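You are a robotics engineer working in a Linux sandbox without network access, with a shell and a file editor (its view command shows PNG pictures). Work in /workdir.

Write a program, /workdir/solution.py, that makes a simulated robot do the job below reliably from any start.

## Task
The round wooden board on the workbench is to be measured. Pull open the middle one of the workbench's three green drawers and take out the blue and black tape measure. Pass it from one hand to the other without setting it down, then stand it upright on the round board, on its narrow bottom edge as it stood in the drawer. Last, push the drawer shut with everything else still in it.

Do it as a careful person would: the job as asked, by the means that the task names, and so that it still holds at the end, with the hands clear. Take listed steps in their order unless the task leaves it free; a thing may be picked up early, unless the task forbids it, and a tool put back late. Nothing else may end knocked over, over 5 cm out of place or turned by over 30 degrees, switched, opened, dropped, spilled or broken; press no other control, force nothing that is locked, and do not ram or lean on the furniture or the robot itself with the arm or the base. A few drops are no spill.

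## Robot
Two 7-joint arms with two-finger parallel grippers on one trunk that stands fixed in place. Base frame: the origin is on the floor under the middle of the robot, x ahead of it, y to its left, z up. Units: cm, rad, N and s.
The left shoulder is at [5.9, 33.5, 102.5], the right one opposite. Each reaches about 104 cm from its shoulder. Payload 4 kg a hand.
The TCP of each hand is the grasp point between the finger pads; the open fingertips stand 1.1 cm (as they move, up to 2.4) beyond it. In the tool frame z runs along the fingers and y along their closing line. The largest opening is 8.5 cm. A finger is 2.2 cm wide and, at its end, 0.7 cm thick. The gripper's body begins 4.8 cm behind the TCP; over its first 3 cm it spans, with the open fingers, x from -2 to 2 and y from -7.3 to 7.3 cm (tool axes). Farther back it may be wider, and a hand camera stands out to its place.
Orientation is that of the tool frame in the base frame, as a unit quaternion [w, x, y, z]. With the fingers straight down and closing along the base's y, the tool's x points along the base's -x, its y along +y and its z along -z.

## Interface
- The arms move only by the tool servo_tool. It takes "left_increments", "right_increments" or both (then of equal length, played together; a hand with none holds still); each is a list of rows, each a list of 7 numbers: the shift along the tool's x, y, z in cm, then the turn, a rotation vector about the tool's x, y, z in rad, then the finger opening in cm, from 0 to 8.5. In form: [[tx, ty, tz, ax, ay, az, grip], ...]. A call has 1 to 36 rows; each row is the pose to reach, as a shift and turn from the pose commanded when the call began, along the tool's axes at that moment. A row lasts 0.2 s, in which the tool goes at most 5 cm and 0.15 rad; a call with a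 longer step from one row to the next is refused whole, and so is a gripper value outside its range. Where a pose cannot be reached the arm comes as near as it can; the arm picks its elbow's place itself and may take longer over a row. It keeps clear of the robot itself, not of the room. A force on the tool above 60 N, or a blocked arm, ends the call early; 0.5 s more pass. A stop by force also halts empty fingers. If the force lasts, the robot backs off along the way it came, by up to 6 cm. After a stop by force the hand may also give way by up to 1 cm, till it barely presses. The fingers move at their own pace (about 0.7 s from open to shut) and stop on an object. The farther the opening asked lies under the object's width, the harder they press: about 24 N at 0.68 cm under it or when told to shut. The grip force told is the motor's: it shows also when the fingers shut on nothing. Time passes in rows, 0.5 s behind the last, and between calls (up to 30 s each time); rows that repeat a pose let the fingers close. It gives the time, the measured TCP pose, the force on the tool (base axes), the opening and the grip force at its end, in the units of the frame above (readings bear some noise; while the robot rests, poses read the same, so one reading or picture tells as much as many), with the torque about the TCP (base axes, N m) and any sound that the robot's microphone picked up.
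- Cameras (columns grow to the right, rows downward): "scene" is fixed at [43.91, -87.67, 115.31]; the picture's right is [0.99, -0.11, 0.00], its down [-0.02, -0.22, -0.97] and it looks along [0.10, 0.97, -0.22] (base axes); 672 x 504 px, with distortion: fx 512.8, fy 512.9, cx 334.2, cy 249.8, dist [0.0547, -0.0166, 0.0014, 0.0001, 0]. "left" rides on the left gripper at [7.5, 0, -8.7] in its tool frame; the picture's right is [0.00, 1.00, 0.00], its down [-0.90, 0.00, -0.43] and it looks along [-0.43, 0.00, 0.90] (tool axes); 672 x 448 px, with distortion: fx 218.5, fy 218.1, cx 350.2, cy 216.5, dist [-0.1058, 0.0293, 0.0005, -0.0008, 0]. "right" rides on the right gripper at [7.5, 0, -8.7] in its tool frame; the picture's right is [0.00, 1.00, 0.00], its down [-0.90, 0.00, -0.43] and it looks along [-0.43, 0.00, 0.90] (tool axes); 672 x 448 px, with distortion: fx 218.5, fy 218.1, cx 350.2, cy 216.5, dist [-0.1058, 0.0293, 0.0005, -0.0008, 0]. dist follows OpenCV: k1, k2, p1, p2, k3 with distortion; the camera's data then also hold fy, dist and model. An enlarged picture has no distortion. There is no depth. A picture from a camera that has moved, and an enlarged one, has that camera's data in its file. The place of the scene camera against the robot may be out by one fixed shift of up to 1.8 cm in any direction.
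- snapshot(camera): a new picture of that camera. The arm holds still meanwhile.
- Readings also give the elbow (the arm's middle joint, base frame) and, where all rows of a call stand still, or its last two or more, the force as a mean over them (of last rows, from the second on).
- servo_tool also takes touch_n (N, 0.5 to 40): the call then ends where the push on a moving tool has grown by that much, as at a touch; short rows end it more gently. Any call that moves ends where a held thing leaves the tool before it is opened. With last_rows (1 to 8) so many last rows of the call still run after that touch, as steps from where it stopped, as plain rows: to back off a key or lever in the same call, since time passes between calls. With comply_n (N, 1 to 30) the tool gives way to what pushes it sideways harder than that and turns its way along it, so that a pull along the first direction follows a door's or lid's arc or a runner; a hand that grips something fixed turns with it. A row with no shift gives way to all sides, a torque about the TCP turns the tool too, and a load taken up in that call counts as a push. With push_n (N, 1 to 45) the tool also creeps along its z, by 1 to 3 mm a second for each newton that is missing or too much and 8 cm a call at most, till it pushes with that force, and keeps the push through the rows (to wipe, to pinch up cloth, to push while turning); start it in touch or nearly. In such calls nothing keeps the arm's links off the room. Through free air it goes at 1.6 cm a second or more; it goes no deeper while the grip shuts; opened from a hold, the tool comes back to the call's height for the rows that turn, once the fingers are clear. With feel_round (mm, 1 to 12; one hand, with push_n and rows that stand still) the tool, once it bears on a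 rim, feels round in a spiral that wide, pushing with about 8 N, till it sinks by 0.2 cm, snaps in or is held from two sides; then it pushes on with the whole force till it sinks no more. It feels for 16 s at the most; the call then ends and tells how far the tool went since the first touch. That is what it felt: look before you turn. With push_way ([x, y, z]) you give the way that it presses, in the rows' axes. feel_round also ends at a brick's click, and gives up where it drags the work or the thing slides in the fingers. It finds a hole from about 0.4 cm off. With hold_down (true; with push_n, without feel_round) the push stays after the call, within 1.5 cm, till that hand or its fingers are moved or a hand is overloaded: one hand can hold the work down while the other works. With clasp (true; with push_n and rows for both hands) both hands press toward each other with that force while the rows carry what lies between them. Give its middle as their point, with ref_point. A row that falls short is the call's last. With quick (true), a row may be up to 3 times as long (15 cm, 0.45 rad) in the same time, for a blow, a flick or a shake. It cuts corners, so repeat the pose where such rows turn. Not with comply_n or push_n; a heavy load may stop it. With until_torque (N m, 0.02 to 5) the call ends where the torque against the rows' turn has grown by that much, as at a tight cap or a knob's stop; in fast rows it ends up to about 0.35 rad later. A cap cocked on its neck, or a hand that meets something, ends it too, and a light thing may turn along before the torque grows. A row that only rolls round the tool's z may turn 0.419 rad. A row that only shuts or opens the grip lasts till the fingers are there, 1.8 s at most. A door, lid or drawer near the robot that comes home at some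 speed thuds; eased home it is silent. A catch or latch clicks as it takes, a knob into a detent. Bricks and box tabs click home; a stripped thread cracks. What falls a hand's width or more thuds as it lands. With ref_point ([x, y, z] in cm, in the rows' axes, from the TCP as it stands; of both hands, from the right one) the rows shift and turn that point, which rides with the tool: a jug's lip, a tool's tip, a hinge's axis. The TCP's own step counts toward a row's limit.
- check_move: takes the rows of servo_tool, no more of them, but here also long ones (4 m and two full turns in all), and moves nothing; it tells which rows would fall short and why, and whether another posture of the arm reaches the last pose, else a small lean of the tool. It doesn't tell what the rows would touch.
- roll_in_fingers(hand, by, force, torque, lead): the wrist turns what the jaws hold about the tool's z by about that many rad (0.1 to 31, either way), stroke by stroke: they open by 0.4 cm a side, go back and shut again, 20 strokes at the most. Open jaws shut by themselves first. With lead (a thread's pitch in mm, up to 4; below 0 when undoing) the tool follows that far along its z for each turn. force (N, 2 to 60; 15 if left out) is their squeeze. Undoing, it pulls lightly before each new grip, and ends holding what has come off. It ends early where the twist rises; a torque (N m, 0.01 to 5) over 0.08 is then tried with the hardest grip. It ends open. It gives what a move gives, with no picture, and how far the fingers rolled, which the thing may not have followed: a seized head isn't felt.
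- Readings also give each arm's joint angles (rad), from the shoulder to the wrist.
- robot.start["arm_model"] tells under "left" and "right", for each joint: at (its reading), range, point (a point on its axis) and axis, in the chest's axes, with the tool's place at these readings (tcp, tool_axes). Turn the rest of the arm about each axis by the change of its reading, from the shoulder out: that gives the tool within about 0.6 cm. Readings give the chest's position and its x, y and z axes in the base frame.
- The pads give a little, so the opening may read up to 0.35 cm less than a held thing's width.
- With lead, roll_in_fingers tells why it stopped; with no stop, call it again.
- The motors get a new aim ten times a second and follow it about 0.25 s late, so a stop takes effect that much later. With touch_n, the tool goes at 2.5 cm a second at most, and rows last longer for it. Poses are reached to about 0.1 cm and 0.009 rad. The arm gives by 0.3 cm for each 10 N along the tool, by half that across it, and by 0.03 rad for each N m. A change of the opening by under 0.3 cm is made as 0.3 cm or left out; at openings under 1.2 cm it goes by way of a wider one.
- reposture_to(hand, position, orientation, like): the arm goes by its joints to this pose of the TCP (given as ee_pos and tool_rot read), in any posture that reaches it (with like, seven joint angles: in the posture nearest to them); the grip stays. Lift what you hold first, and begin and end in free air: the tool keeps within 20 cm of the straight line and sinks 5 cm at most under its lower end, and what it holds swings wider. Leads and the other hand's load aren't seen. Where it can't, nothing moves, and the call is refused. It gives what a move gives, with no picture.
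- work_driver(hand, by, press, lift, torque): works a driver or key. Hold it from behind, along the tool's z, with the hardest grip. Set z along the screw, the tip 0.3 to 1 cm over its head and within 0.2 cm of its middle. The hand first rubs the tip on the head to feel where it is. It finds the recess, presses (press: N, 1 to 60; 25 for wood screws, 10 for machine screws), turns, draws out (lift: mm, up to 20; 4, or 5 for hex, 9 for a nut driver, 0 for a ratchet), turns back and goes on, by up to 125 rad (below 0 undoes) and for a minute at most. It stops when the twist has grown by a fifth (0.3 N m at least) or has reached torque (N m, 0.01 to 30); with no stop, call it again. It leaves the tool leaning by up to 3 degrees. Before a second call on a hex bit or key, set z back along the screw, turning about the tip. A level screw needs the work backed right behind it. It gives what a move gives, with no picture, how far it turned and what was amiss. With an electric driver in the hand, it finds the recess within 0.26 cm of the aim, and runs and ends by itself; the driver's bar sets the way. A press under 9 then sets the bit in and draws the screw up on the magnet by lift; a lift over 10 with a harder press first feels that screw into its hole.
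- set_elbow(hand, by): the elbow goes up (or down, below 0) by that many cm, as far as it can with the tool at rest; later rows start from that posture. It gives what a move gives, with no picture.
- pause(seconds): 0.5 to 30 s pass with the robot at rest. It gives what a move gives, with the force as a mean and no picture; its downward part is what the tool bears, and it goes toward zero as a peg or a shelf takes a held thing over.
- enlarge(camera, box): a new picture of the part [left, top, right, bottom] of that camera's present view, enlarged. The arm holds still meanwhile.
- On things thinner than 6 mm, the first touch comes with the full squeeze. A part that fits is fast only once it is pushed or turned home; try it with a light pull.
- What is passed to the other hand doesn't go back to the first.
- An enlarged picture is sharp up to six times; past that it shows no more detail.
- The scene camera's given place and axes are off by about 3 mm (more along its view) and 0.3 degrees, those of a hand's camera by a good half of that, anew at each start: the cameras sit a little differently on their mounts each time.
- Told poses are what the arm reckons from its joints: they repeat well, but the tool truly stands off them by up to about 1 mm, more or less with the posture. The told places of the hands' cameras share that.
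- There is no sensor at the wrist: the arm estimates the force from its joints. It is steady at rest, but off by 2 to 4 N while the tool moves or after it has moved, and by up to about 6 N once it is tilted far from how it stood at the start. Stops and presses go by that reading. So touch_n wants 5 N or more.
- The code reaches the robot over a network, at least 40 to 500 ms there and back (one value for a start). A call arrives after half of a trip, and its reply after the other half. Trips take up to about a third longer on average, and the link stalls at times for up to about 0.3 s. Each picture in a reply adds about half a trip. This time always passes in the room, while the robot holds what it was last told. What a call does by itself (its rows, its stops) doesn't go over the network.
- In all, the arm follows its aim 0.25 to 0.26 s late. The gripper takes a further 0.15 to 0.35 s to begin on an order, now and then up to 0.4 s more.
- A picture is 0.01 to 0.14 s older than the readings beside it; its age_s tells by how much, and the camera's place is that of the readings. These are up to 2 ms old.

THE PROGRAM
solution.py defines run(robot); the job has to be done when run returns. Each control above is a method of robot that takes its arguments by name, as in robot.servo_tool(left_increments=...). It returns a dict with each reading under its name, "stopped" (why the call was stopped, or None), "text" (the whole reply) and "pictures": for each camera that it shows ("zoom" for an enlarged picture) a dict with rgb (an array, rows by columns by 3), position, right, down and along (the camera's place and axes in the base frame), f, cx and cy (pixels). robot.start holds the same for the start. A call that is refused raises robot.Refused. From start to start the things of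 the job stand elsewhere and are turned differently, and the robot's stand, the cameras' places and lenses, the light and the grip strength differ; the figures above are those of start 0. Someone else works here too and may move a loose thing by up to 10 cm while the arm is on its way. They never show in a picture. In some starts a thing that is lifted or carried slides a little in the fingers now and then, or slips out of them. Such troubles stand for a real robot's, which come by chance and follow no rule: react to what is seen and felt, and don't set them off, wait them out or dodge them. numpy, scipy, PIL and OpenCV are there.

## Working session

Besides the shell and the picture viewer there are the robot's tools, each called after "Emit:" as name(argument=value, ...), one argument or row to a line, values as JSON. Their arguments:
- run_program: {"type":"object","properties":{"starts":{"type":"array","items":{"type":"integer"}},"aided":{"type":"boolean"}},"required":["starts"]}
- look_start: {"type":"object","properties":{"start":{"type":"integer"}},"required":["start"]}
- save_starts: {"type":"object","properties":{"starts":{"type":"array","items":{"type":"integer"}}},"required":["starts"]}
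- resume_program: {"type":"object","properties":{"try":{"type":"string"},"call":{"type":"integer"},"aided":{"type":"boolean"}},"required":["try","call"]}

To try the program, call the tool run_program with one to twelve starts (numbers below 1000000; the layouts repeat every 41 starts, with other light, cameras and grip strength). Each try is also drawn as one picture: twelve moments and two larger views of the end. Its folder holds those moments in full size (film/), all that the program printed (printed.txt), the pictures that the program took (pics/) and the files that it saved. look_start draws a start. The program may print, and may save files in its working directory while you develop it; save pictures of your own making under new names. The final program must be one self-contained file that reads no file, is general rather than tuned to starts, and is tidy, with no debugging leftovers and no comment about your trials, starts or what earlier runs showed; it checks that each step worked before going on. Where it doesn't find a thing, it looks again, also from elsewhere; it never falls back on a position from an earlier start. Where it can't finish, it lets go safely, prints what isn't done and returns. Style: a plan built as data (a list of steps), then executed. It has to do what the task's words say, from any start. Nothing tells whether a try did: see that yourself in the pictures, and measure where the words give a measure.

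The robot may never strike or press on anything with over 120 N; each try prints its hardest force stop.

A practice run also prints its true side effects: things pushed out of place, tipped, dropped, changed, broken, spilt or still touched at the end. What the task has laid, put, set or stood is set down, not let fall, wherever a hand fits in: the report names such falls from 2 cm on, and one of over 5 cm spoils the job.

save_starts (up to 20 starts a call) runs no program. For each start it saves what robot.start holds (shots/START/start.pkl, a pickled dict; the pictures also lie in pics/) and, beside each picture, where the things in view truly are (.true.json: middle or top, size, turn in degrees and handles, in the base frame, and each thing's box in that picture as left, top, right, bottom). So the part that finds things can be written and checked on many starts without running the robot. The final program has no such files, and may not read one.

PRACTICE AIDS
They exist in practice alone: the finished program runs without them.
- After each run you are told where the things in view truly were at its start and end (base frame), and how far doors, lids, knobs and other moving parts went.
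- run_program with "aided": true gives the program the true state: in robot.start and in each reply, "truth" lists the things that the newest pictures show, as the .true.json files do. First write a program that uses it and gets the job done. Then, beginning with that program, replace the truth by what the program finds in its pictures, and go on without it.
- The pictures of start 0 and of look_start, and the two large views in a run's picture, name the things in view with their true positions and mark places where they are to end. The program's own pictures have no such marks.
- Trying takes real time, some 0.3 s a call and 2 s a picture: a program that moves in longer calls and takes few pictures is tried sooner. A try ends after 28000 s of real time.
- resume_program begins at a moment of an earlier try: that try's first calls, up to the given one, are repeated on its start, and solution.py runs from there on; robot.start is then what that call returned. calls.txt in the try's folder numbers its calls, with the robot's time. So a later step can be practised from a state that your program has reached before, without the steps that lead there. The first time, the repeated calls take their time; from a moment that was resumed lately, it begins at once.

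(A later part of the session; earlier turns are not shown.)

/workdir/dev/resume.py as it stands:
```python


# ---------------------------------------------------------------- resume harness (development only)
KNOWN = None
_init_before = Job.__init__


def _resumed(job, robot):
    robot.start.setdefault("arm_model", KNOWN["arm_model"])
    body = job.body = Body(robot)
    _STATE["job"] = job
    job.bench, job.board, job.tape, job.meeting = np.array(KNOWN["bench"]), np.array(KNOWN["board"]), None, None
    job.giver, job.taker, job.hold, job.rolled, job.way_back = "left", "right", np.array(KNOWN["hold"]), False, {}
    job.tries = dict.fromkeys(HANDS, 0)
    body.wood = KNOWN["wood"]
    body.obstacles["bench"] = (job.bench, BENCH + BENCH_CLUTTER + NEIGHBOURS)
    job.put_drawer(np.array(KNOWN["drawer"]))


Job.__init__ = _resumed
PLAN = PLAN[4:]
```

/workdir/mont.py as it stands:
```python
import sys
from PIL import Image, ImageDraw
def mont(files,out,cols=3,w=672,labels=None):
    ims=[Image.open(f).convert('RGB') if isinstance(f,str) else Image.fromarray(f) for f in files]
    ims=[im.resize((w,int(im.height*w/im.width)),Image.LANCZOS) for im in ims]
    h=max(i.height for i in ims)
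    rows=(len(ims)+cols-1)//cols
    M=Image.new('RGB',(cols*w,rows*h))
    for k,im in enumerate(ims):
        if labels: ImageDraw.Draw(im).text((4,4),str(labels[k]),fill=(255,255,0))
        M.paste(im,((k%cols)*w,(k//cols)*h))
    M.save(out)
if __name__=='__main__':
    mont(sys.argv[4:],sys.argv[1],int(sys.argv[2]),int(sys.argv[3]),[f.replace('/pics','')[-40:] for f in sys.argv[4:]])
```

```bash
cd /workdir; cat > t23.py <<'E'
import sys,glob,re
from mont import mont
fs,ls=[],[]
for d in sorted(glob.glob(f'runs/{sys.argv[1]}_*')):
    P=[f for f in sorted(glob.glob(d+'/pics/*.png')) if '/000_' not in f and 'zoom' not in f]
    num=lambda f:int(re.search(r'/(\d+)_\w+.png',f).group(1)); cam=lambda f:f.split('_')[-1]
    pairs=[a for a,b in zip(P,P[1:]) if num(b)==num(a)+1 and cam(a)!=cam(b)]
    fs+=[pairs[-1],P[-1]]; ls+=[d[-4:]+' pass '+cam(pairs[-1])[:-4],d[-4:]+' end '+cam(P[-1])[:-4]]
mont(fs,'m.png',6,290,ls)
E
python3 t23.py 039; python3 mont.py m2.png 3 420 $(ls runs/039_start8200/pics/*.png | sed -n 6,8p) $(ls runs/039_start8207/pics/*.png | sed -n 6,8p)
```

```text
Traceback (most recent call last):
  File "/workdir/t23.py", line 8, in <module>
    fs+=[pairs[-1],P[-1]]; ls+=[d[-4:]+' pass '+cam(pairs[-1])[:-4],d[-4:]+' end '+cam(P[-1])[:-4]]
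         ~~~~~^^^^
IndexError: list index out of range
```

View /workdir/m.png

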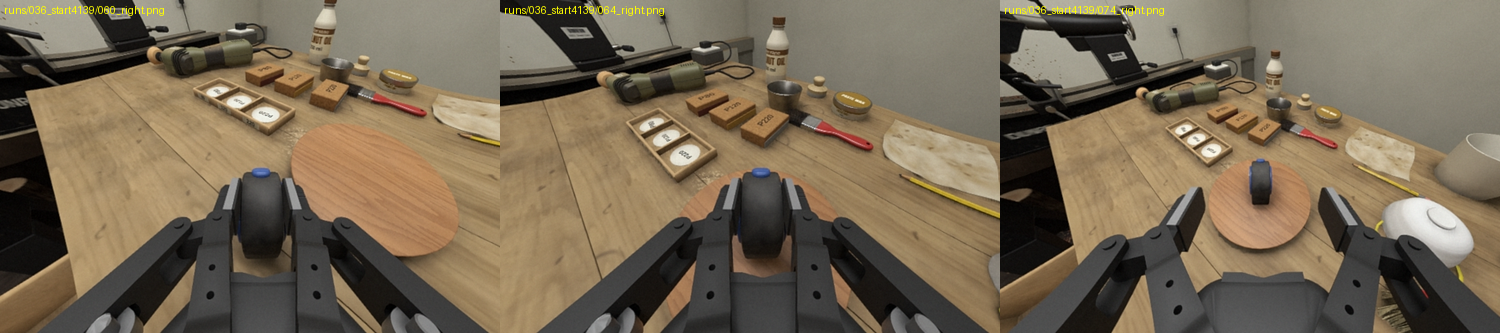

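View /workdir/m2.png

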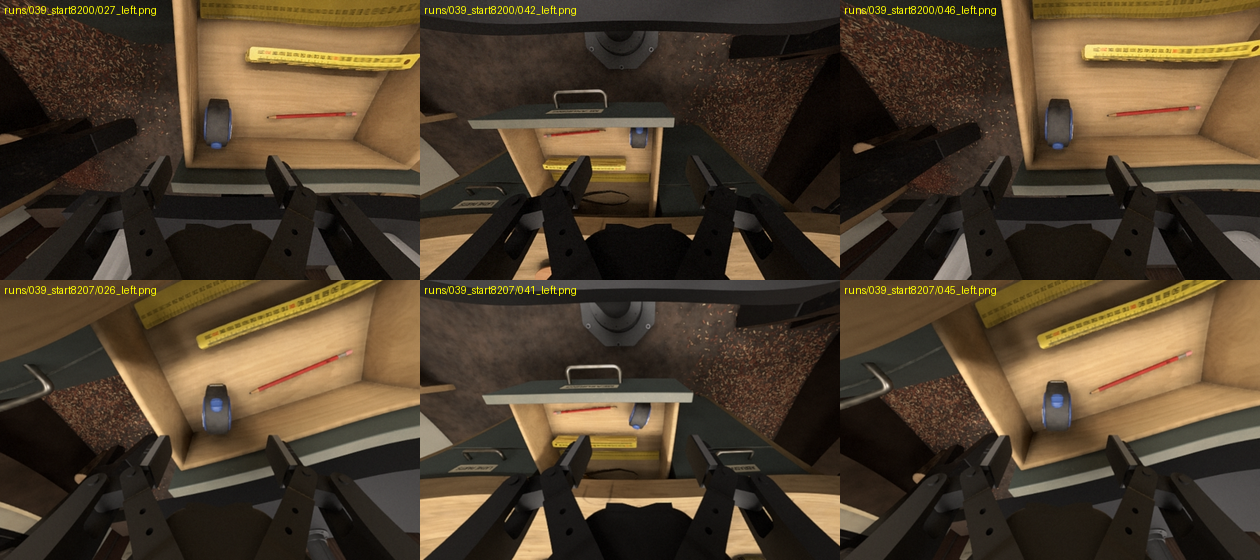

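```bash
cd /workdir; sed -i 's/num(b)==num(a)+1/num(b)<=num(a)+2/' t23.py; python3 t23.py 039
```

```text
(no output)
```

View /workdir/m.png

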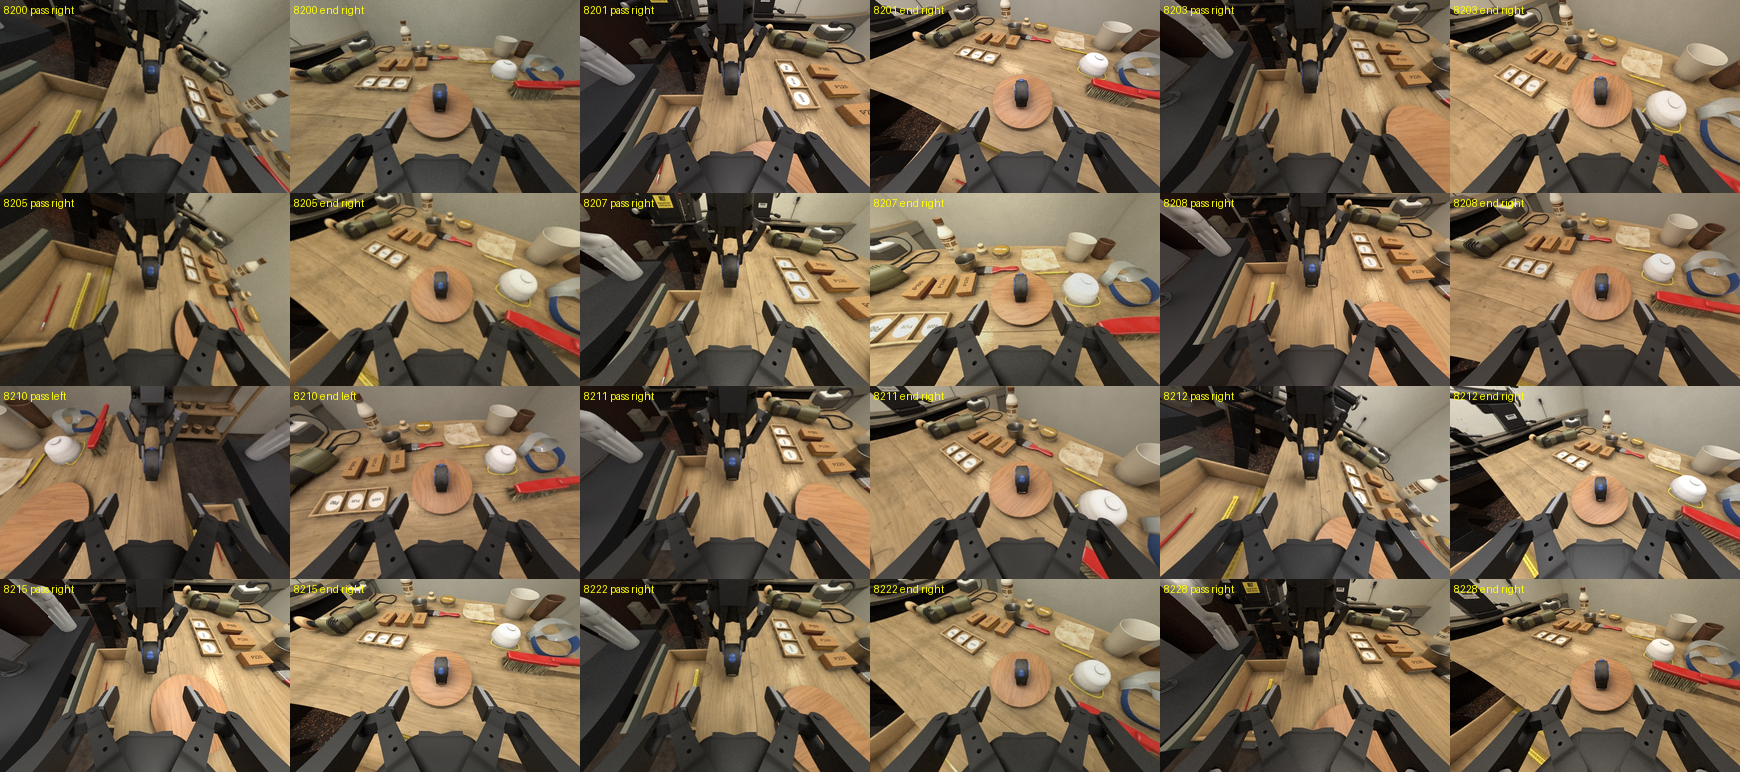

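Emit:
run_program(
  starts=[8202,8204,8206,8209,8213,8214,8226,8229,8232,8234,8235,8238],
)

```text
start 8202: the program ran to its end; ended at 175 s after 65 calls; force stops 0; side effects: none; picture: runs/040_start8202/film.png
truly, at the start (base frame, cm): 
truly, at the end (base frame, cm): measuring drawer middle [71.9, 3.0, 71.5], slid to -0.0 (shut 0.0, open 32.0); tape measure middle [93.7, -12.2, 90.3], turned -2.0 degrees; cherry cheese board middle [93.5, -12.5, 86.0], turned 90.0 degrees; red-capped centre marker middle [25.5, 85.2, 107.2], turned 0.0 degrees; hex key middle [28.5, 85.6, 97.4], turned 0.0 degrees; tool rest middle [55.4, 83.4, 103.6], turned to -0.0 degrees (shut -30.0, open 10.0); steel drift pin middle [24.2, 83.4, 93.2], turned 0.0 degrees; rest clamp lever middle [58.3, 77.2, 95.0], turned to 0.0 degrees (shut 0.0, open 70.0); speed dial middle [20.9, 88.6, 117.5], turned to 54.0 degrees (shut 0.0, open 270.0); belt door middle [11.8, 87.4, 103.0], turned to 0.0 degrees (shut 0.0, open 85.0); start button middle [13.0, 90.1, 118.8], slid to -0.0 (shut 0.0, open 0.4); base clamp lever middle [57.8, 75.3, 80.6], turned to 0.0 degrees (shut 0.0, open 60.0); stop button middle [8.0, 90.1, 118.8], slid to -0.0 (shut 0.0, open 0.4); hand brush middle [81.5, -43.9, 88.9], turned 92.0 degrees
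truly, parts that move: measuring drawer slides from 0 (shut) to 320 (open) mm: 225.3 at the start, -0 to 225.3 on the way, -0 at the end; tool rest turns from -30 (shut) to 10 (open) degrees: -0 at the start, -0 to -0 on the way, -0 at the end; rest clamp lever turns from 0 (shut) to 70 (open) degrees: 0 at the start, 0 to 0 on the way, 0 at the end; speed dial turns from 0 (shut) to 270 (open) degrees: 54 at the start, 54 to 54 on the way, 54 at the end; belt door turns from 0 (shut) to 85 (open) degrees: 0 at the start, 0 to 0 on the way, 0 at the end; base clamp lever turns from 0 (shut) to 60 (open) degrees: 0 at the start, 0 to 0 on the way, 0 at the end; abrasives drawer slides from 0 (shut) to 320 (open) mm: 0 at the start, 0 to 0 on the way, 0 at the end; finishes cupboard door turns from 0 (shut) to 105 (open) degrees: 0 at the start, 0 to 0 on the way, 0 at the end
Done.

start 8204: the program ran to its end; ended at 179 s after 64 calls; force stops 0; side effects: none; picture: runs/040_start8204/film.png
truly, at the start (base frame, cm): measuring drawer middle [76.9, 8.0, 71.5], slid to 0.01 (shut 0.0, open 32.0); cherry cheese board middle [85.3, -4.9, 86.0], turned 104.0 degrees
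truly, at the end (base frame, cm): measuring drawer middle [76.9, 8.0, 71.5], slid to 0.0 (shut 0.0, open 32.0); tape measure middle [86.0, -4.9, 90.3], turned -146.0 degrees; cherry cheese board middle [85.3, -4.9, 86.0], turned 104.0 degrees; steel drift pin middle [29.2, 88.4, 93.2], turned 0.0 degrees; belt door middle [16.8, 92.4, 103.0], turned to 0.0 degrees (shut 0.0, open 85.0); tool rest middle [60.4, 88.3, 103.6], turned to -0.0 degrees (shut -30.0, open 10.0); start button middle [18.0, 95.1, 118.8], slid to -0.0 (shut 0.0, open 0.4); stop button middle [13.0, 95.1, 118.8], slid to -0.0 (shut 0.0, open 0.4); belt tension lever middle [1.5, 84.1, 96.8], turned to -0.0 degrees (shut 0.0, open 22.0)
truly, parts that move: measuring drawer slides from 0 (shut) to 320 (open) mm: 0.1 at the start, -0 to 276.3 on the way, 0 at the end; lathe parts drawer slides from 0 (shut) to 320 (open) mm: 0 at the start, 0 to 0 on the way, 0 at the end; calliper leg turns from 0 (shut) to 70 (open) degrees: 0 at the start, 0 to 0 on the way, 0 at the end; abrasives drawer slides from 0 (shut) to 320 (open) mm: 0 at the start, 0 to 0 on the way, 0 at the end; speed dial turns from 0 (shut) to 270 (open) degrees: 54 at the start, 54 to 54 on the way, 54 at the end; belt door turns from 0 (shut) to 85 (open) degrees: 0 at the start, 0 to 0 on the way, 0 at the end; tool rest turns from -30 (shut) to 10 (open) degrees: -0 at the start, -0 to -0 on the way, -0 at the end; rest clamp lever turns from 0 (shut) to 70 (open) degrees: 0 at the start, 0 to 0 on the way, 0 at the end
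Done.

start 8206: the program ran to its end; ended at 175 s after 65 calls; force stops 0; side effects: none; picture: runs/040_start8206/film.png
truly, at the start (base frame, cm): measuring drawer middle [81.9, 3.0, 71.5], slid to 0.0 (shut 0.0, open 32.0); cherry cheese board middle [89.1, -3.8, 86.0], turned 98.0 degrees
truly, at the end (base frame, cm): measuring drawer middle [81.9, 3.0, 71.5], slid to 0.0 (shut 0.0, open 32.0); tape measure middle [90.0, -3.6, 90.3], turned -146.0 degrees; cherry cheese board middle [89.1, -3.8, 86.0], turned 98.0 degrees; tool rest middle [65.4, 83.4, 103.6], turned to -0.0 degrees (shut -30.0, open 10.0); rest clamp lever middle [68.3, 77.2, 95.0], turned to 0.0 degrees (shut 0.0, open 70.0); lathe spindle middle [20.1, 100.0, 108.0], turned to -0.0 degrees (shut 0.0, open 360.0)
truly, parts that move: measuring drawer slides from 0 (shut) to 320 (open) mm: 0 at the start, 0 to 295 on the way, 0 at the end; lathe parts drawer slides from 0 (shut) to 320 (open) mm: 0 at the start, 0 to 0 on the way, 0 at the end; tool rest turns from -30 (shut) to 10 (open) degrees: -0 at the start, -0 to -0 on the way, -0 at the end; rest clamp lever turns from 0 (shut) to 70 (open) degrees: 0 at the start, 0 to 0 on the way, 0 at the end; lathe spindle turns from 0 (shut) to 360 (open) degrees: -0 at the start, -0 to -0 on the way, -0 at the end; calliper leg turns from 0 (shut) to 70 (open) degrees: 0 at the start, 0 to 0 on the way, 0 at the end
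Done.

start 8209: the program ran to its end; ended at 175 s after 63 calls; force stops 0; side effects: none; picture: runs/040_start8209/film.png
truly, at the start (base frame, cm): measuring drawer middle [81.9, -2.0, 71.5], slid to 0.0 (shut 0.0, open 32.0); cherry cheese board middle [93.6, -16.6, 86.0], turned 151.0 degrees
truly, at the end (base frame, cm): measuring drawer middle [81.9, -2.0, 71.5], slid to -0.0 (shut 0.0, open 32.0); tape measure middle [93.6, -16.5, 90.3], turned -154.0 degrees; cherry cheese board middle [93.6, -16.6, 86.0], turned 151.0 degrees; steel drift pin middle [34.2, 78.5, 93.2], turned 0.0 degrees; rest clamp lever middle [68.3, 72.2, 95.0], turned to 0.0 degrees (shut 0.0, open 70.0); tool rest middle [65.4, 78.4, 103.6], turned to -0.0 degrees (shut -30.0, open 10.0); belt door middle [21.8, 82.4, 103.0], turned to 0.0 degrees (shut 0.0, open 85.0)
truly, parts that move: measuring drawer slides from 0 (shut) to 320 (open) mm: 0 at the start, 0 to 295.6 on the way, -0 at the end; lathe parts drawer slides from 0 (shut) to 320 (open) mm: 0 at the start, 0 to 0 on the way, 0 at the end; calliper leg turns from 0 (shut) to 70 (open) degrees: 0 at the start, 0 to 0 on the way, 0 at the end; speed dial turns from 0 (shut) to 270 (open) degrees: 54 at the start, 54 to 54 on the way, 54 at the end; rest clamp lever turns from 0 (shut) to 70 (open) degrees: 0 at the start, 0 to 0 on the way, 0 at the end; tool rest turns from -30 (shut) to 10 (open) degrees: -0 at the start, -0 to -0 on the way, -0 at the end; belt door turns from 0 (shut) to 85 (open) degrees: 0 at the start, 0 to 0 on the way, 0 at the end; start button slides from 0 (shut) to 4 (open) mm: -0 at the start, -0 to -0 on the way, -0 at the end
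Done.

start 8213: the program ran to its end; ended at 221 s after 82 calls; force stops 0; side effects: none; picture: runs/040_start8213/film.png
truly, at the start (base frame, cm): measuring drawer middle [63.6, -52.3, 71.5], slid to 0.0 (shut 0.0, open 32.0); cherry cheese board middle [65.2, -77.6, 86.0], turned -137.0 degrees; hand brush middle [37.1, -92.3, 88.9], turned 47.0 degrees; lathe parts drawer middle [37.2, -78.6, 71.5], slid to 0.0 (shut 0.0, open 32.0); dust mask middle [54.4, -94.1, 88.2], turned 45.0 degrees
truly, at the end (base frame, cm): measuring drawer middle [63.6, -52.3, 71.5], slid to -0.0 (shut 0.0, open 32.0); tape measure middle [65.5, -78.1, 90.3], turned -81.0 degrees; cherry cheese board middle [65.2, -77.6, 86.0], turned -137.0 degrees; hand brush middle [37.1, -92.3, 88.9], turned 47.0 degrees
truly, parts that move: measuring drawer slides from 0 (shut) to 320 (open) mm: 0 at the start, 0 to 285.8 on the way, -0 at the end; lathe parts drawer slides from 0 (shut) to 320 (open) mm: 0 at the start, 0 to 0 on the way, 0 at the end; abrasives drawer slides from 0 (shut) to 320 (open) mm: 0 at the start, 0 to 0 on the way, 0 at the end; rest clamp lever turns from 0 (shut) to 70 (open) degrees: 0 at the start, 0 to 0 on the way, 0 at the end; calliper leg turns from 0 (shut) to 70 (open) degrees: 0 at the start, 0 to 0 on the way, 0 at the end; belt door turns from 0 (shut) to 85 (open) degrees: 0 at the start, 0 to 0 on the way, 0 at the end; start button slides from 0 (shut) to 4 (open) mm: -0 at the start, -0 to -0 on the way, -0 at the end
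take the tape measure out: the tape measure slipped from the left hand
Done.

start 8214: the program ran to its end; ended at 182 s after 65 calls; force stops 0; side effects: none; picture: runs/040_start8214/film.png
truly, at the start (base frame, cm): measuring drawer middle [95.4, 0.8, 71.5], slid to 0.0 (shut 0.0, open 32.0); cherry cheese board middle [92.5, -19.1, 86.0], turned 36.0 degrees
truly, at the end (base frame, cm): measuring drawer middle [95.4, 0.8, 71.5], slid to -0.0 (shut 0.0, open 32.0); tape measure middle [92.4, -19.1, 90.3], turned -21.0 degrees; cherry cheese board middle [92.5, -19.1, 86.0], turned 36.0 degrees; hand brush middle [69.0, -39.2, 88.9], turned 47.0 degrees; safety goggles middle [74.2, -54.5, 88.7], turned 55.0 degrees
truly, parts that move: measuring drawer slides from 0 (shut) to 320 (open) mm: 0 at the start, 0 to 295 on the way, -0 at the end; lathe parts drawer slides from 0 (shut) to 320 (open) mm: 0 at the start, 0 to 0 on the way, 0 at the end; calliper leg turns from 0 (shut) to 70 (open) degrees: 0 at the start, 0 to 0 on the way, 0 at the end
Done.

start 8226: the program ran to its end; ended at 184 s after 69 calls; force stops 0; side effects: none; picture: runs/040_start8226/film.png
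truly, at the start (base frame, cm): 
truly, at the end (base frame, cm): measuring drawer middle [59.3, 49.4, 71.5], slid to -0.0 (shut 0.0, open 32.0); tape measure middle [70.9, 48.5, 90.3], turned -2.0 degrees; cherry cheese board middle [71.1, 48.4, 86.0], turned -51.0 degrees; tool rest middle [-9.1, 94.6, 103.6], turned to -0.0 degrees (shut -30.0, open 10.0); rest clamp lever middle [-2.8, 92.3, 95.0], turned to 0.0 degrees (shut 0.0, open 70.0); hook magnet middle [-30.1, 78.2, 107.7], turned 45.0 degrees; red-capped centre marker middle [-31.6, 74.8, 107.2], turned 45.0 degrees; base clamp lever middle [-1.7, 90.6, 80.6], turned to 0.0 degrees (shut 0.0, open 60.0); tool rest base middle [-16.1, 102.0, 88.1], slid to 0.0 (shut -11.0, open 2.0); cherry bowl blank middle [-22.1, 105.8, 108.0], turned 135.0 degrees; belt door middle [-42.8, 66.6, 103.0], turned to 0.0 degrees (shut 0.0, open 85.0); live centre middle [-14.0, 113.2, 108.0], turned to -0.0 degrees (shut 0.0, open 360.0)
truly, parts that move: measuring drawer slides from 0 (shut) to 320 (open) mm: 224.2 at the start, -0 to 224.2 on the way, -0 at the end; tool rest turns from -30 (shut) to 10 (open) degrees: -0 at the start, -0 to -0 on the way, -0 at the end; rest clamp lever turns from 0 (shut) to 70 (open) degrees: 0 at the start, 0 to 0 on the way, 0 at the end; base clamp lever turns from 0 (shut) to 60 (open) degrees: 0 at the start, 0 to 0 on the way, 0 at the end; tool rest base slides from -110 (shut) to 20 (open) mm: 0 at the start, 0 to 0 on the way, 0 at the end; belt door turns from 0 (shut) to 85 (open) degrees: 0 at the start, 0 to 0 on the way, 0 at the end; start button slides from 0 (shut) to 4 (open) mm: -0 at the start, -0 to -0 on the way, -0 at the end; live centre turns from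 0 (shut) to 360 (open) degrees: -0 at the start, -0 to -0 on the way, -0 at the end
stand it on the round board: no clear way for the arm
Done.

start 8229: the program ran to its end; ended at 227 s after 84 calls; force stops 0; side effects: none; picture: runs/040_start8229/film.png
truly, at the start (base frame, cm): measuring drawer middle [71.9, 13.0, 71.5], slid to -0.0 (shut 0.0, open 32.0); cherry cheese board middle [88.3, -4.9, 86.0], turned 1.0 degrees; hand brush middle [81.5, -34.0, 88.9], turned 92.0 degrees
truly, at the end (base frame, cm): measuring drawer middle [71.9, 13.0, 71.5], slid to -0.0 (shut 0.0, open 32.0); tape measure middle [88.6, -4.9, 90.3], turned 169.0 degrees; cherry cheese board middle [88.3, -4.9, 86.0], turned 1.0 degrees; red-capped centre marker middle [25.5, 95.2, 107.2], turned 0.0 degrees; hook magnet middle [29.0, 96.6, 107.7], turned 0.0 degrees; steel drift pin middle [24.2, 93.4, 93.2], turned 0.0 degrees; speed dial middle [21.0, 98.6, 117.5], turned to 54.0 degrees (shut 0.0, open 270.0); belt door middle [11.8, 97.4, 103.0], turned to 0.0 degrees (shut 0.0, open 85.0); belt tension lever middle [-3.5, 89.1, 96.8], turned to -0.0 degrees (shut 0.0, open 22.0); tool rest middle [55.4, 93.3, 103.6], turned to -0.0 degrees (shut -30.0, open 10.0); rest clamp lever middle [58.3, 87.2, 95.0], turned to 0.0 degrees (shut 0.0, open 70.0); direction switch middle [0.0, 100.3, 118.8], turned to 0.0 degrees (shut 0.0, open 90.0)
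truly, parts that move: measuring drawer slides from 0 (shut) to 320 (open) mm: -0 at the start, -0 to 293.9 on the way, -0 at the end; rest clamp lever turns from 0 (shut) to 70 (open) degrees: 0 at the start, 0 to 0 on the way, 0 at the end; tool rest turns from -30 (shut) to 10 (open) degrees: -0 at the start, -0 to -0 on the way, -0 at the end; speed dial turns from 0 (shut) to 270 (open) degrees: 54 at the start, 54 to 54 on the way, 54 at the end; calliper leg turns from 0 (shut) to 70 (open) degrees: 0 at the start, 0 to 0 on the way, 0 at the end; abrasives drawer slides from 0 (shut) to 320 (open) mm: 0 at the start, 0 to 0 on the way, 0 at the end; finishes cupboard door turns from 0 (shut) to 105 (open) degrees: 0 at the start, 0 to 0 on the way, 0 at the end; lathe parts drawer slides from 0 (shut) to 320 (open) mm: 0 at the start, 0 to 0 on the way, 0 at the end
Done.

start 8232: the program ran to its end; ended at 249 s after 97 calls; force stops 0; side effects: none; picture: runs/040_start8232/film.png
truly, at the start (base frame, cm): measuring drawer middle [71.9, 13.0, 71.5], slid to 0.0 (shut 0.0, open 32.0); cherry cheese board middle [82.8, -1.9, 86.0], turned 148.0 degrees; hand brush middle [81.5, -33.9, 88.9], turned 92.0 degrees
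truly, at the end (base frame, cm): measuring drawer middle [71.9, 13.0, 71.5], slid to 0.0 (shut 0.0, open 32.0); tape measure middle [83.3, -2.1, 90.3], turned -172.0 degrees; cherry cheese board middle [82.8, -1.9, 86.0], turned 148.0 degrees; hand brush middle [81.5, -33.9, 88.9], turned 92.0 degrees
truly, parts that move: measuring drawer slides from 0 (shut) to 320 (open) mm: 0 at the start, 0 to 295.5 on the way, 0 at the end; rest clamp lever turns from 0 (shut) to 70 (open) degrees: 0 at the start, 0 to 0 on the way, 0 at the end; calliper leg turns from 0 (shut) to 70 (open) degrees: 0 at the start, 0 to 0 on the way, 0 at the end; abrasives drawer slides from 0 (shut) to 320 (open) mm: 0 at the start, 0 to 0 on the way, 0 at the end; finishes cupboard door turns from 0 (shut) to 105 (open) degrees: 0 at the start, 0 to 0 on the way, 0 at the end; lathe parts drawer slides from 0 (shut) to 320 (open) mm: 0 at the start, 0 to 0 on the way, 0 at the end
Done.

start 8234: the program ran to its end; ended at 198 s after 92 calls; force stops 0; side effects: none; picture: runs/040_start8234/film.png
truly, at the start (base frame, cm): measuring drawer middle [71.9, 3.0, 71.5], slid to -0.0 (shut 0.0, open 32.0); cherry cheese board middle [87.9, -11.8, 86.0], turned -89.0 degrees
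truly, at the end (base frame, cm): measuring drawer middle [42.1, 3.0, 71.5], slid to 29.76 (shut 0.0, open 32.0); tape measure middle [88.2, -12.0, 90.3], turned -15.0 degrees; cherry cheese board middle [87.9, -11.8, 86.0], turned -89.0 degrees; sanding disc middle [83.5, 12.8, 85.6], turned -82.0 degrees; sanding block middle [98.2, 6.9, 86.4], turned -174.0 degrees; tool rest middle [55.4, 83.4, 103.6], turned to -0.0 degrees (shut -30.0, open 10.0); sanding disc middle [83.5, 20.0, 85.6], turned -91.0 degrees; disc tray middle [83.5, 20.0, 85.9], turned 90.0 degrees; rest clamp lever middle [58.3, 77.2, 95.0], turned to 0.0 degrees (shut 0.0, open 70.0); dust mask middle [95.0, -33.0, 88.2], turned 90.0 degrees; hand brush middle [81.5, -43.9, 88.9], turned 92.0 degrees; paint brush middle [106.5, -2.0, 85.7], turned 94.0 degrees; calliper leg middle [59.7, 0.6, 68.9], turned to 0.0 degrees (shut 0.0, open 70.0); sanding block middle [97.6, 15.7, 86.4], turned -179.0 degrees; outside callipers middle [56.2, 2.4, 68.9], turned 90.0 degrees; pencil middle [104.5, -26.0, 85.4], turned 93.0 degrees
truly, parts that move: measuring drawer slides from 0 (shut) to 320 (open) mm: -0 at the start, -0 to 297.6 on the way, 297.6 at the end; lathe parts drawer slides from 0 (shut) to 320 (open) mm: 0 at the start, 0 to 0 on the way, 0 at the end; tool rest turns from -30 (shut) to 10 (open) degrees: -0 at the start, -0 to -0 on the way, -0 at the end; rest clamp lever turns from 0 (shut) to 70 (open) degrees: 0 at the start, 0 to 0 on the way, 0 at the end; base clamp lever turns from 0 (shut) to 60 (open) degrees: 0 at the start, 0 to 0 on the way, 0 at the end; calliper leg turns from 0 (shut) to 70 (open) degrees: 0 at the start, 0 to 0 on the way, 0 at the end; abrasives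 drawer slides from 0 (shut) to 320 (open) mm: 0 at the start, 0 to 0 on the way, 0 at the end; finishes cupboard door turns from 0 (shut) to 105 (open) degrees: 0 at the start, 0 to 0 on the way, 0 at the end
move the hands away: the arm finds no way
move the hands away: the arm finds no way
move the hands away: the arm finds no way
move the hands away: the arm finds no way
move the hands away: the arm finds no way
move the hands away: the arm finds no way
Not done: move the hands away; push the drawer shut; clear the hands

start 8235: the program ran to its end; ended at 164 s after 65 calls; force stops 0; side effects: none; picture: runs/040_start8235/film.png
truly, at the start (base frame, cm): 
truly, at the end (base frame, cm): measuring drawer middle [71.9, 13.0, 71.5], slid to 0.0 (shut 0.0, open 32.0); tape measure middle [89.3, 0.6, 90.3], turned -37.0 degrees; cherry cheese board middle [89.0, 0.8, 86.0], turned 86.0 degrees; speed dial middle [21.0, 98.6, 117.5], turned to 54.0 degrees (shut 0.0, open 270.0); start button middle [13.0, 100.1, 118.8], slid to -0.0 (shut 0.0, open 0.4); stop button middle [8.0, 100.1, 118.8], slid to -0.0 (shut 0.0, open 0.4); tool rest middle [55.4, 93.3, 103.6], turned to -0.0 degrees (shut -30.0, open 10.0); hand brush middle [81.5, -34.0, 88.9], turned 92.0 degrees; direction switch middle [0.0, 100.3, 118.8], turned to 0.0 degrees (shut 0.0, open 90.0)
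truly, parts that move: measuring drawer slides from 0 (shut) to 320 (open) mm: 224.3 at the start, 0 to 224.4 on the way, 0 at the end; speed dial turns from 0 (shut) to 270 (open) degrees: 54 at the start, 54 to 54 on the way, 54 at the end; start button slides from 0 (shut) to 4 (open) mm: -0 at the start, -0 to -0 on the way, -0 at the end; stop button slides from 0 (shut) to 4 (open) mm: -0 at the start, -0 to -0 on the way, -0 at the end; tool rest turns from -30 (shut) to 10 (open) degrees: -0 at the start, -0 to -0 on the way, -0 at the end; direction switch turns from 0 (shut) to 90 (open) degrees: 0 at the start, 0 to 0 on the way, 0 at the end; abrasives drawer slides from 0 (shut) to 320 (open) mm: 0 at the start, 0 to 0 on the way, 0 at the end; finishes cupboard door turns from 0 (shut) to 105 (open) degrees: 0 at the start, 0 to 0 on the way, 0 at the end
Done.

start 8238: the program ran to its end; ended at 187 s after 64 calls; force stops 0; side effects: none; picture: runs/040_start8238/film.png
truly, at the start (base frame, cm): 
truly, at the end (base frame, cm): measuring drawer middle [71.9, 8.0, 71.5], slid to -0.0 (shut 0.0, open 32.0); tape measure middle [72.0, -2.5, 90.3], turned 41.0 degrees; cherry cheese board middle [72.5, -2.7, 86.0], turned -46.0 degrees; red-capped centre marker middle [25.5, 90.2, 107.2], turned 0.0 degrees; hook magnet middle [29.0, 91.6, 107.7], turned 0.0 degrees; hex key middle [28.5, 90.6, 97.4], turned 0.0 degrees; rest clamp lever middle [58.3, 82.2, 95.0], turned to 0.0 degrees (shut 0.0, open 70.0); tool rest middle [55.4, 88.3, 103.6], turned to -0.0 degrees (shut -30.0, open 10.0); steel drift pin middle [24.2, 88.4, 93.2], turned 0.0 degrees; speed dial middle [21.0, 93.6, 117.5], turned to 54.0 degrees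 (shut 0.0, open 270.0); belt door middle [11.8, 92.4, 103.0], turned to 0.0 degrees (shut 0.0, open 85.0); base clamp lever middle [57.8, 80.3, 80.6], turned to 0.0 degrees (shut 0.0, open 60.0); start button middle [13.0, 95.1, 118.8], slid to -0.0 (shut 0.0, open 0.4)
truly, parts that move: measuring drawer slides from 0 (shut) to 320 (open) mm: 225.5 at the start, -0 to 225.5 on the way, -0 at the end; rest clamp lever turns from 0 (shut) to 70 (open) degrees: 0 at the start, 0 to 0 on the way, 0 at the end; tool rest turns from -30 (shut) to 10 (open) degrees: -0 at the start, -0 to -0 on the way, -0 at the end; speed dial turns from 0 (shut) to 270 (open) degrees: 54 at the start, 54 to 54 on the way, 54 at the end; belt door turns from 0 (shut) to 85 (open) degrees: 0 at the start, 0 to 0 on the way, 0 at the end; base clamp lever turns from 0 (shut) to 60 (open) degrees: 0 at the start, 0 to 0 on the way, 0 at the end; abrasives drawer slides from 0 (shut) to 320 (open) mm: 0 at the start, 0 to 0 on the way, 0 at the end; calliper leg turns from 0 (shut) to 70 (open) degrees: 0 at the start, 0 to 0 on the way, 0 at the end
Done.
```

```bash
cd /workdir; tail -30 runs/040_start8234/calls.txt | cut -c1-220 | tr '\n' ';'
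```

```text
45 122.5 s servo_tool;46 124.4 s servo_tool;47 127.8 s servo_tool;48 129.9 s servo_tool;49 132.8 s servo_tool;50 135.0 s servo_tool;51 136.5 s servo_tool;52 139.8 s servo_tool;53 144.0 s servo_tool;54 144.2 s snapshot;55 144.4 s snapshot;56 146.9 s servo_tool;57 148.5 s servo_tool;58 152.3 s servo_tool;59 154.4 s servo_tool;60 156.3 s servo_tool;61 158.0 s servo_tool;62 162.8 s servo_tool;63 164.2 s servo_tool;64 168.6 s servo_tool;65 168.9 s snapshot;66 172.8 s servo_tool;67 172.9 s snapshot;68 174.4 s servo_tool;69 180.7 s servo_tool;70 182.9 s servo_tool;71 184.8 s servo_tool;72 187.1 s servo_tool;73 188.3 s servo_tool;74 188.5 s snapshot;
```

View /workdir/runs/040_start8234/film.png

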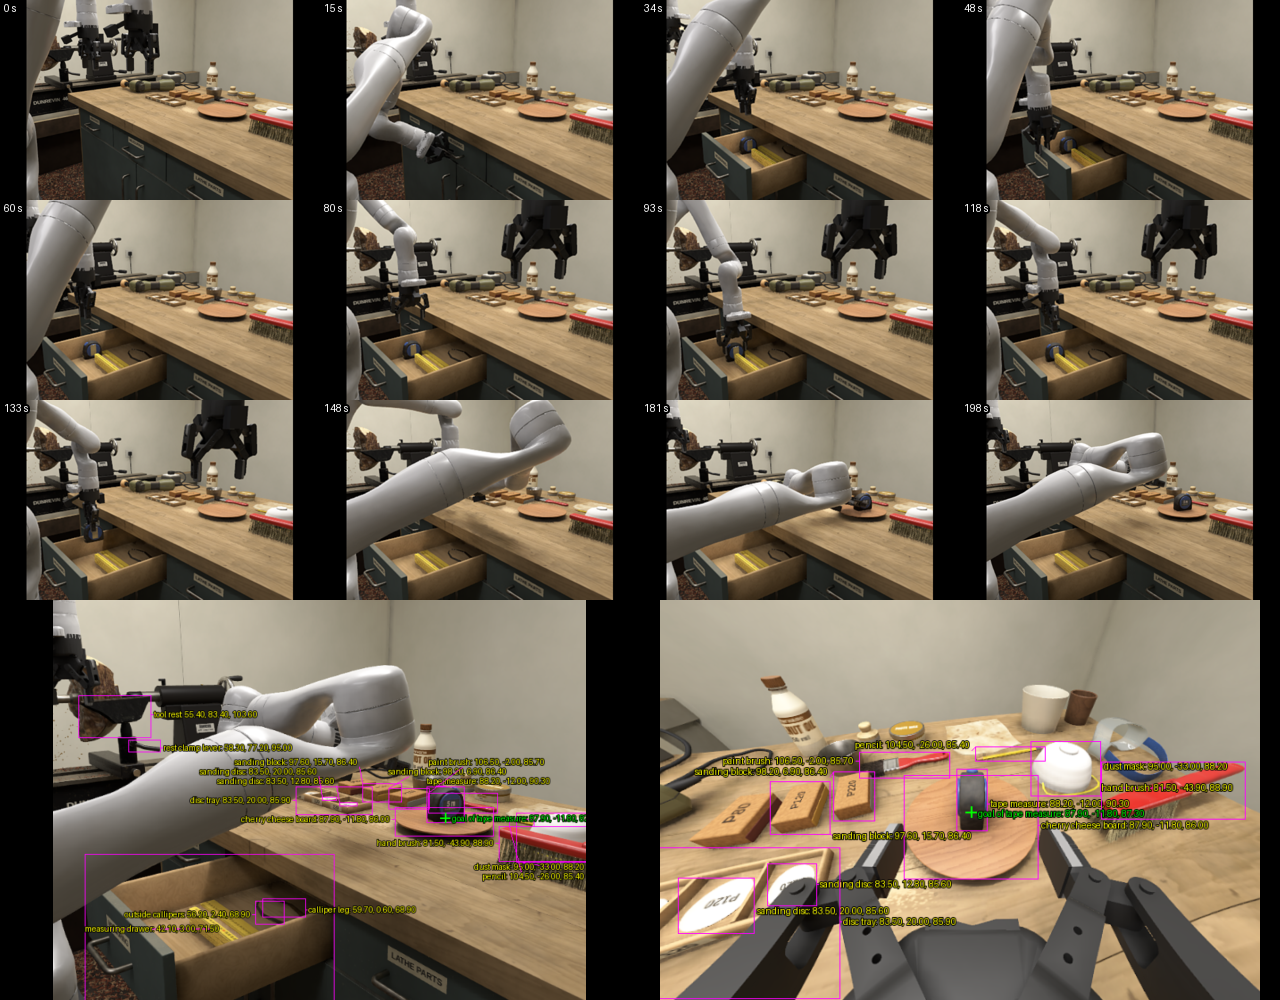

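```bash
cd /workdir && md5sum solution.py && wc -l dev/*.py solution.py && tail -30 runs/040_start8234/calls.txt && cat runs/040_start8234/printed.txt | tail -20 && cat t22.py
```

```text
7b428c8adea8199e0572b23248fb2c9e  solution.py
   192 dev/a_head.py
    84 dev/b_shapes.py
    36 dev/base.py
    35 dev/bot.py
   337 dev/c_vision.py
   206 dev/d_body.py
    88 dev/drop.py
    74 dev/e1.py
    22 dev/e2.py
   836 dev/e_job.py
    10 dev/ed.py
    45 dev/inject.py
    19 dev/kin.py
    71 dev/mock.py
    33 dev/off.py
    21 dev/resume.py
   115 dev/trailer.py
    37 dev/viz.py
  1655 solution.py
  3916 total
45 122.5 s servo_tool
46 124.4 s servo_tool
47 127.8 s servo_tool
48 129.9 s servo_tool
49 132.8 s servo_tool
50 135.0 s servo_tool
51 136.5 s servo_tool
52 139.8 s servo_tool
53 144.0 s servo_tool
54 144.2 s snapshot
55 144.4 s snapshot
56 146.9 s servo_tool
57 148.5 s servo_tool
58 152.3 s servo_tool
59 154.4 s servo_tool
60 156.3 s servo_tool
61 158.0 s servo_tool
62 162.8 s servo_tool
63 164.2 s servo_tool
64 168.6 s servo_tool
65 168.9 s snapshot
66 172.8 s servo_tool
67 172.9 s snapshot
68 174.4 s servo_tool
69 180.7 s servo_tool
70 182.9 s servo_tool
71 184.8 s servo_tool
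72 187.1 s servo_tool
73 188.3 s servo_tool
74 188.5 s snapshot
move the hands away: the arm finds no way
move the hands away: the arm finds no way
move the hands away: the arm finds no way
move the hands away: the arm finds no way
move the hands away: the arm finds no way
move the hands away: the arm finds no way
Not done: move the hands away; push the drawer shut; clear the hands
import sys; sys.path.insert(0,'/workdir/dev')
from off import *
run_,n,lay=sys.argv[1],int(sys.argv[2]),sys.argv[3]
s=[s for s in shots(run_) if s['n']==n][0]
k=s['known']; st=pickle.load(open(f'/workdir/shots/{lay}/start.pkl','rb'))
KNOWN=dict(bench=k['bench'].tolist(),board=k['board'].tolist(),hold=k['hold'].tolist(),drawer=k['drawer'].tolist(),wood={h:float(w) for h,w in s['body'].wood.items()},arm_model=st['arm_model'])
r=open('/workdir/dev/resume.py').read().replace('KNOWN = None','KNOWN = '+repr(json.loads(json.dumps(KNOWN,default=lambda a:np.asarray(a).tolist())))).replace('PLAN[4:]','PLAN[6:]').replace('    body.wood =','    body.orders["right"] = 0\n    body.wood =')
open('/workdir/solution.py','a').write(r)
```

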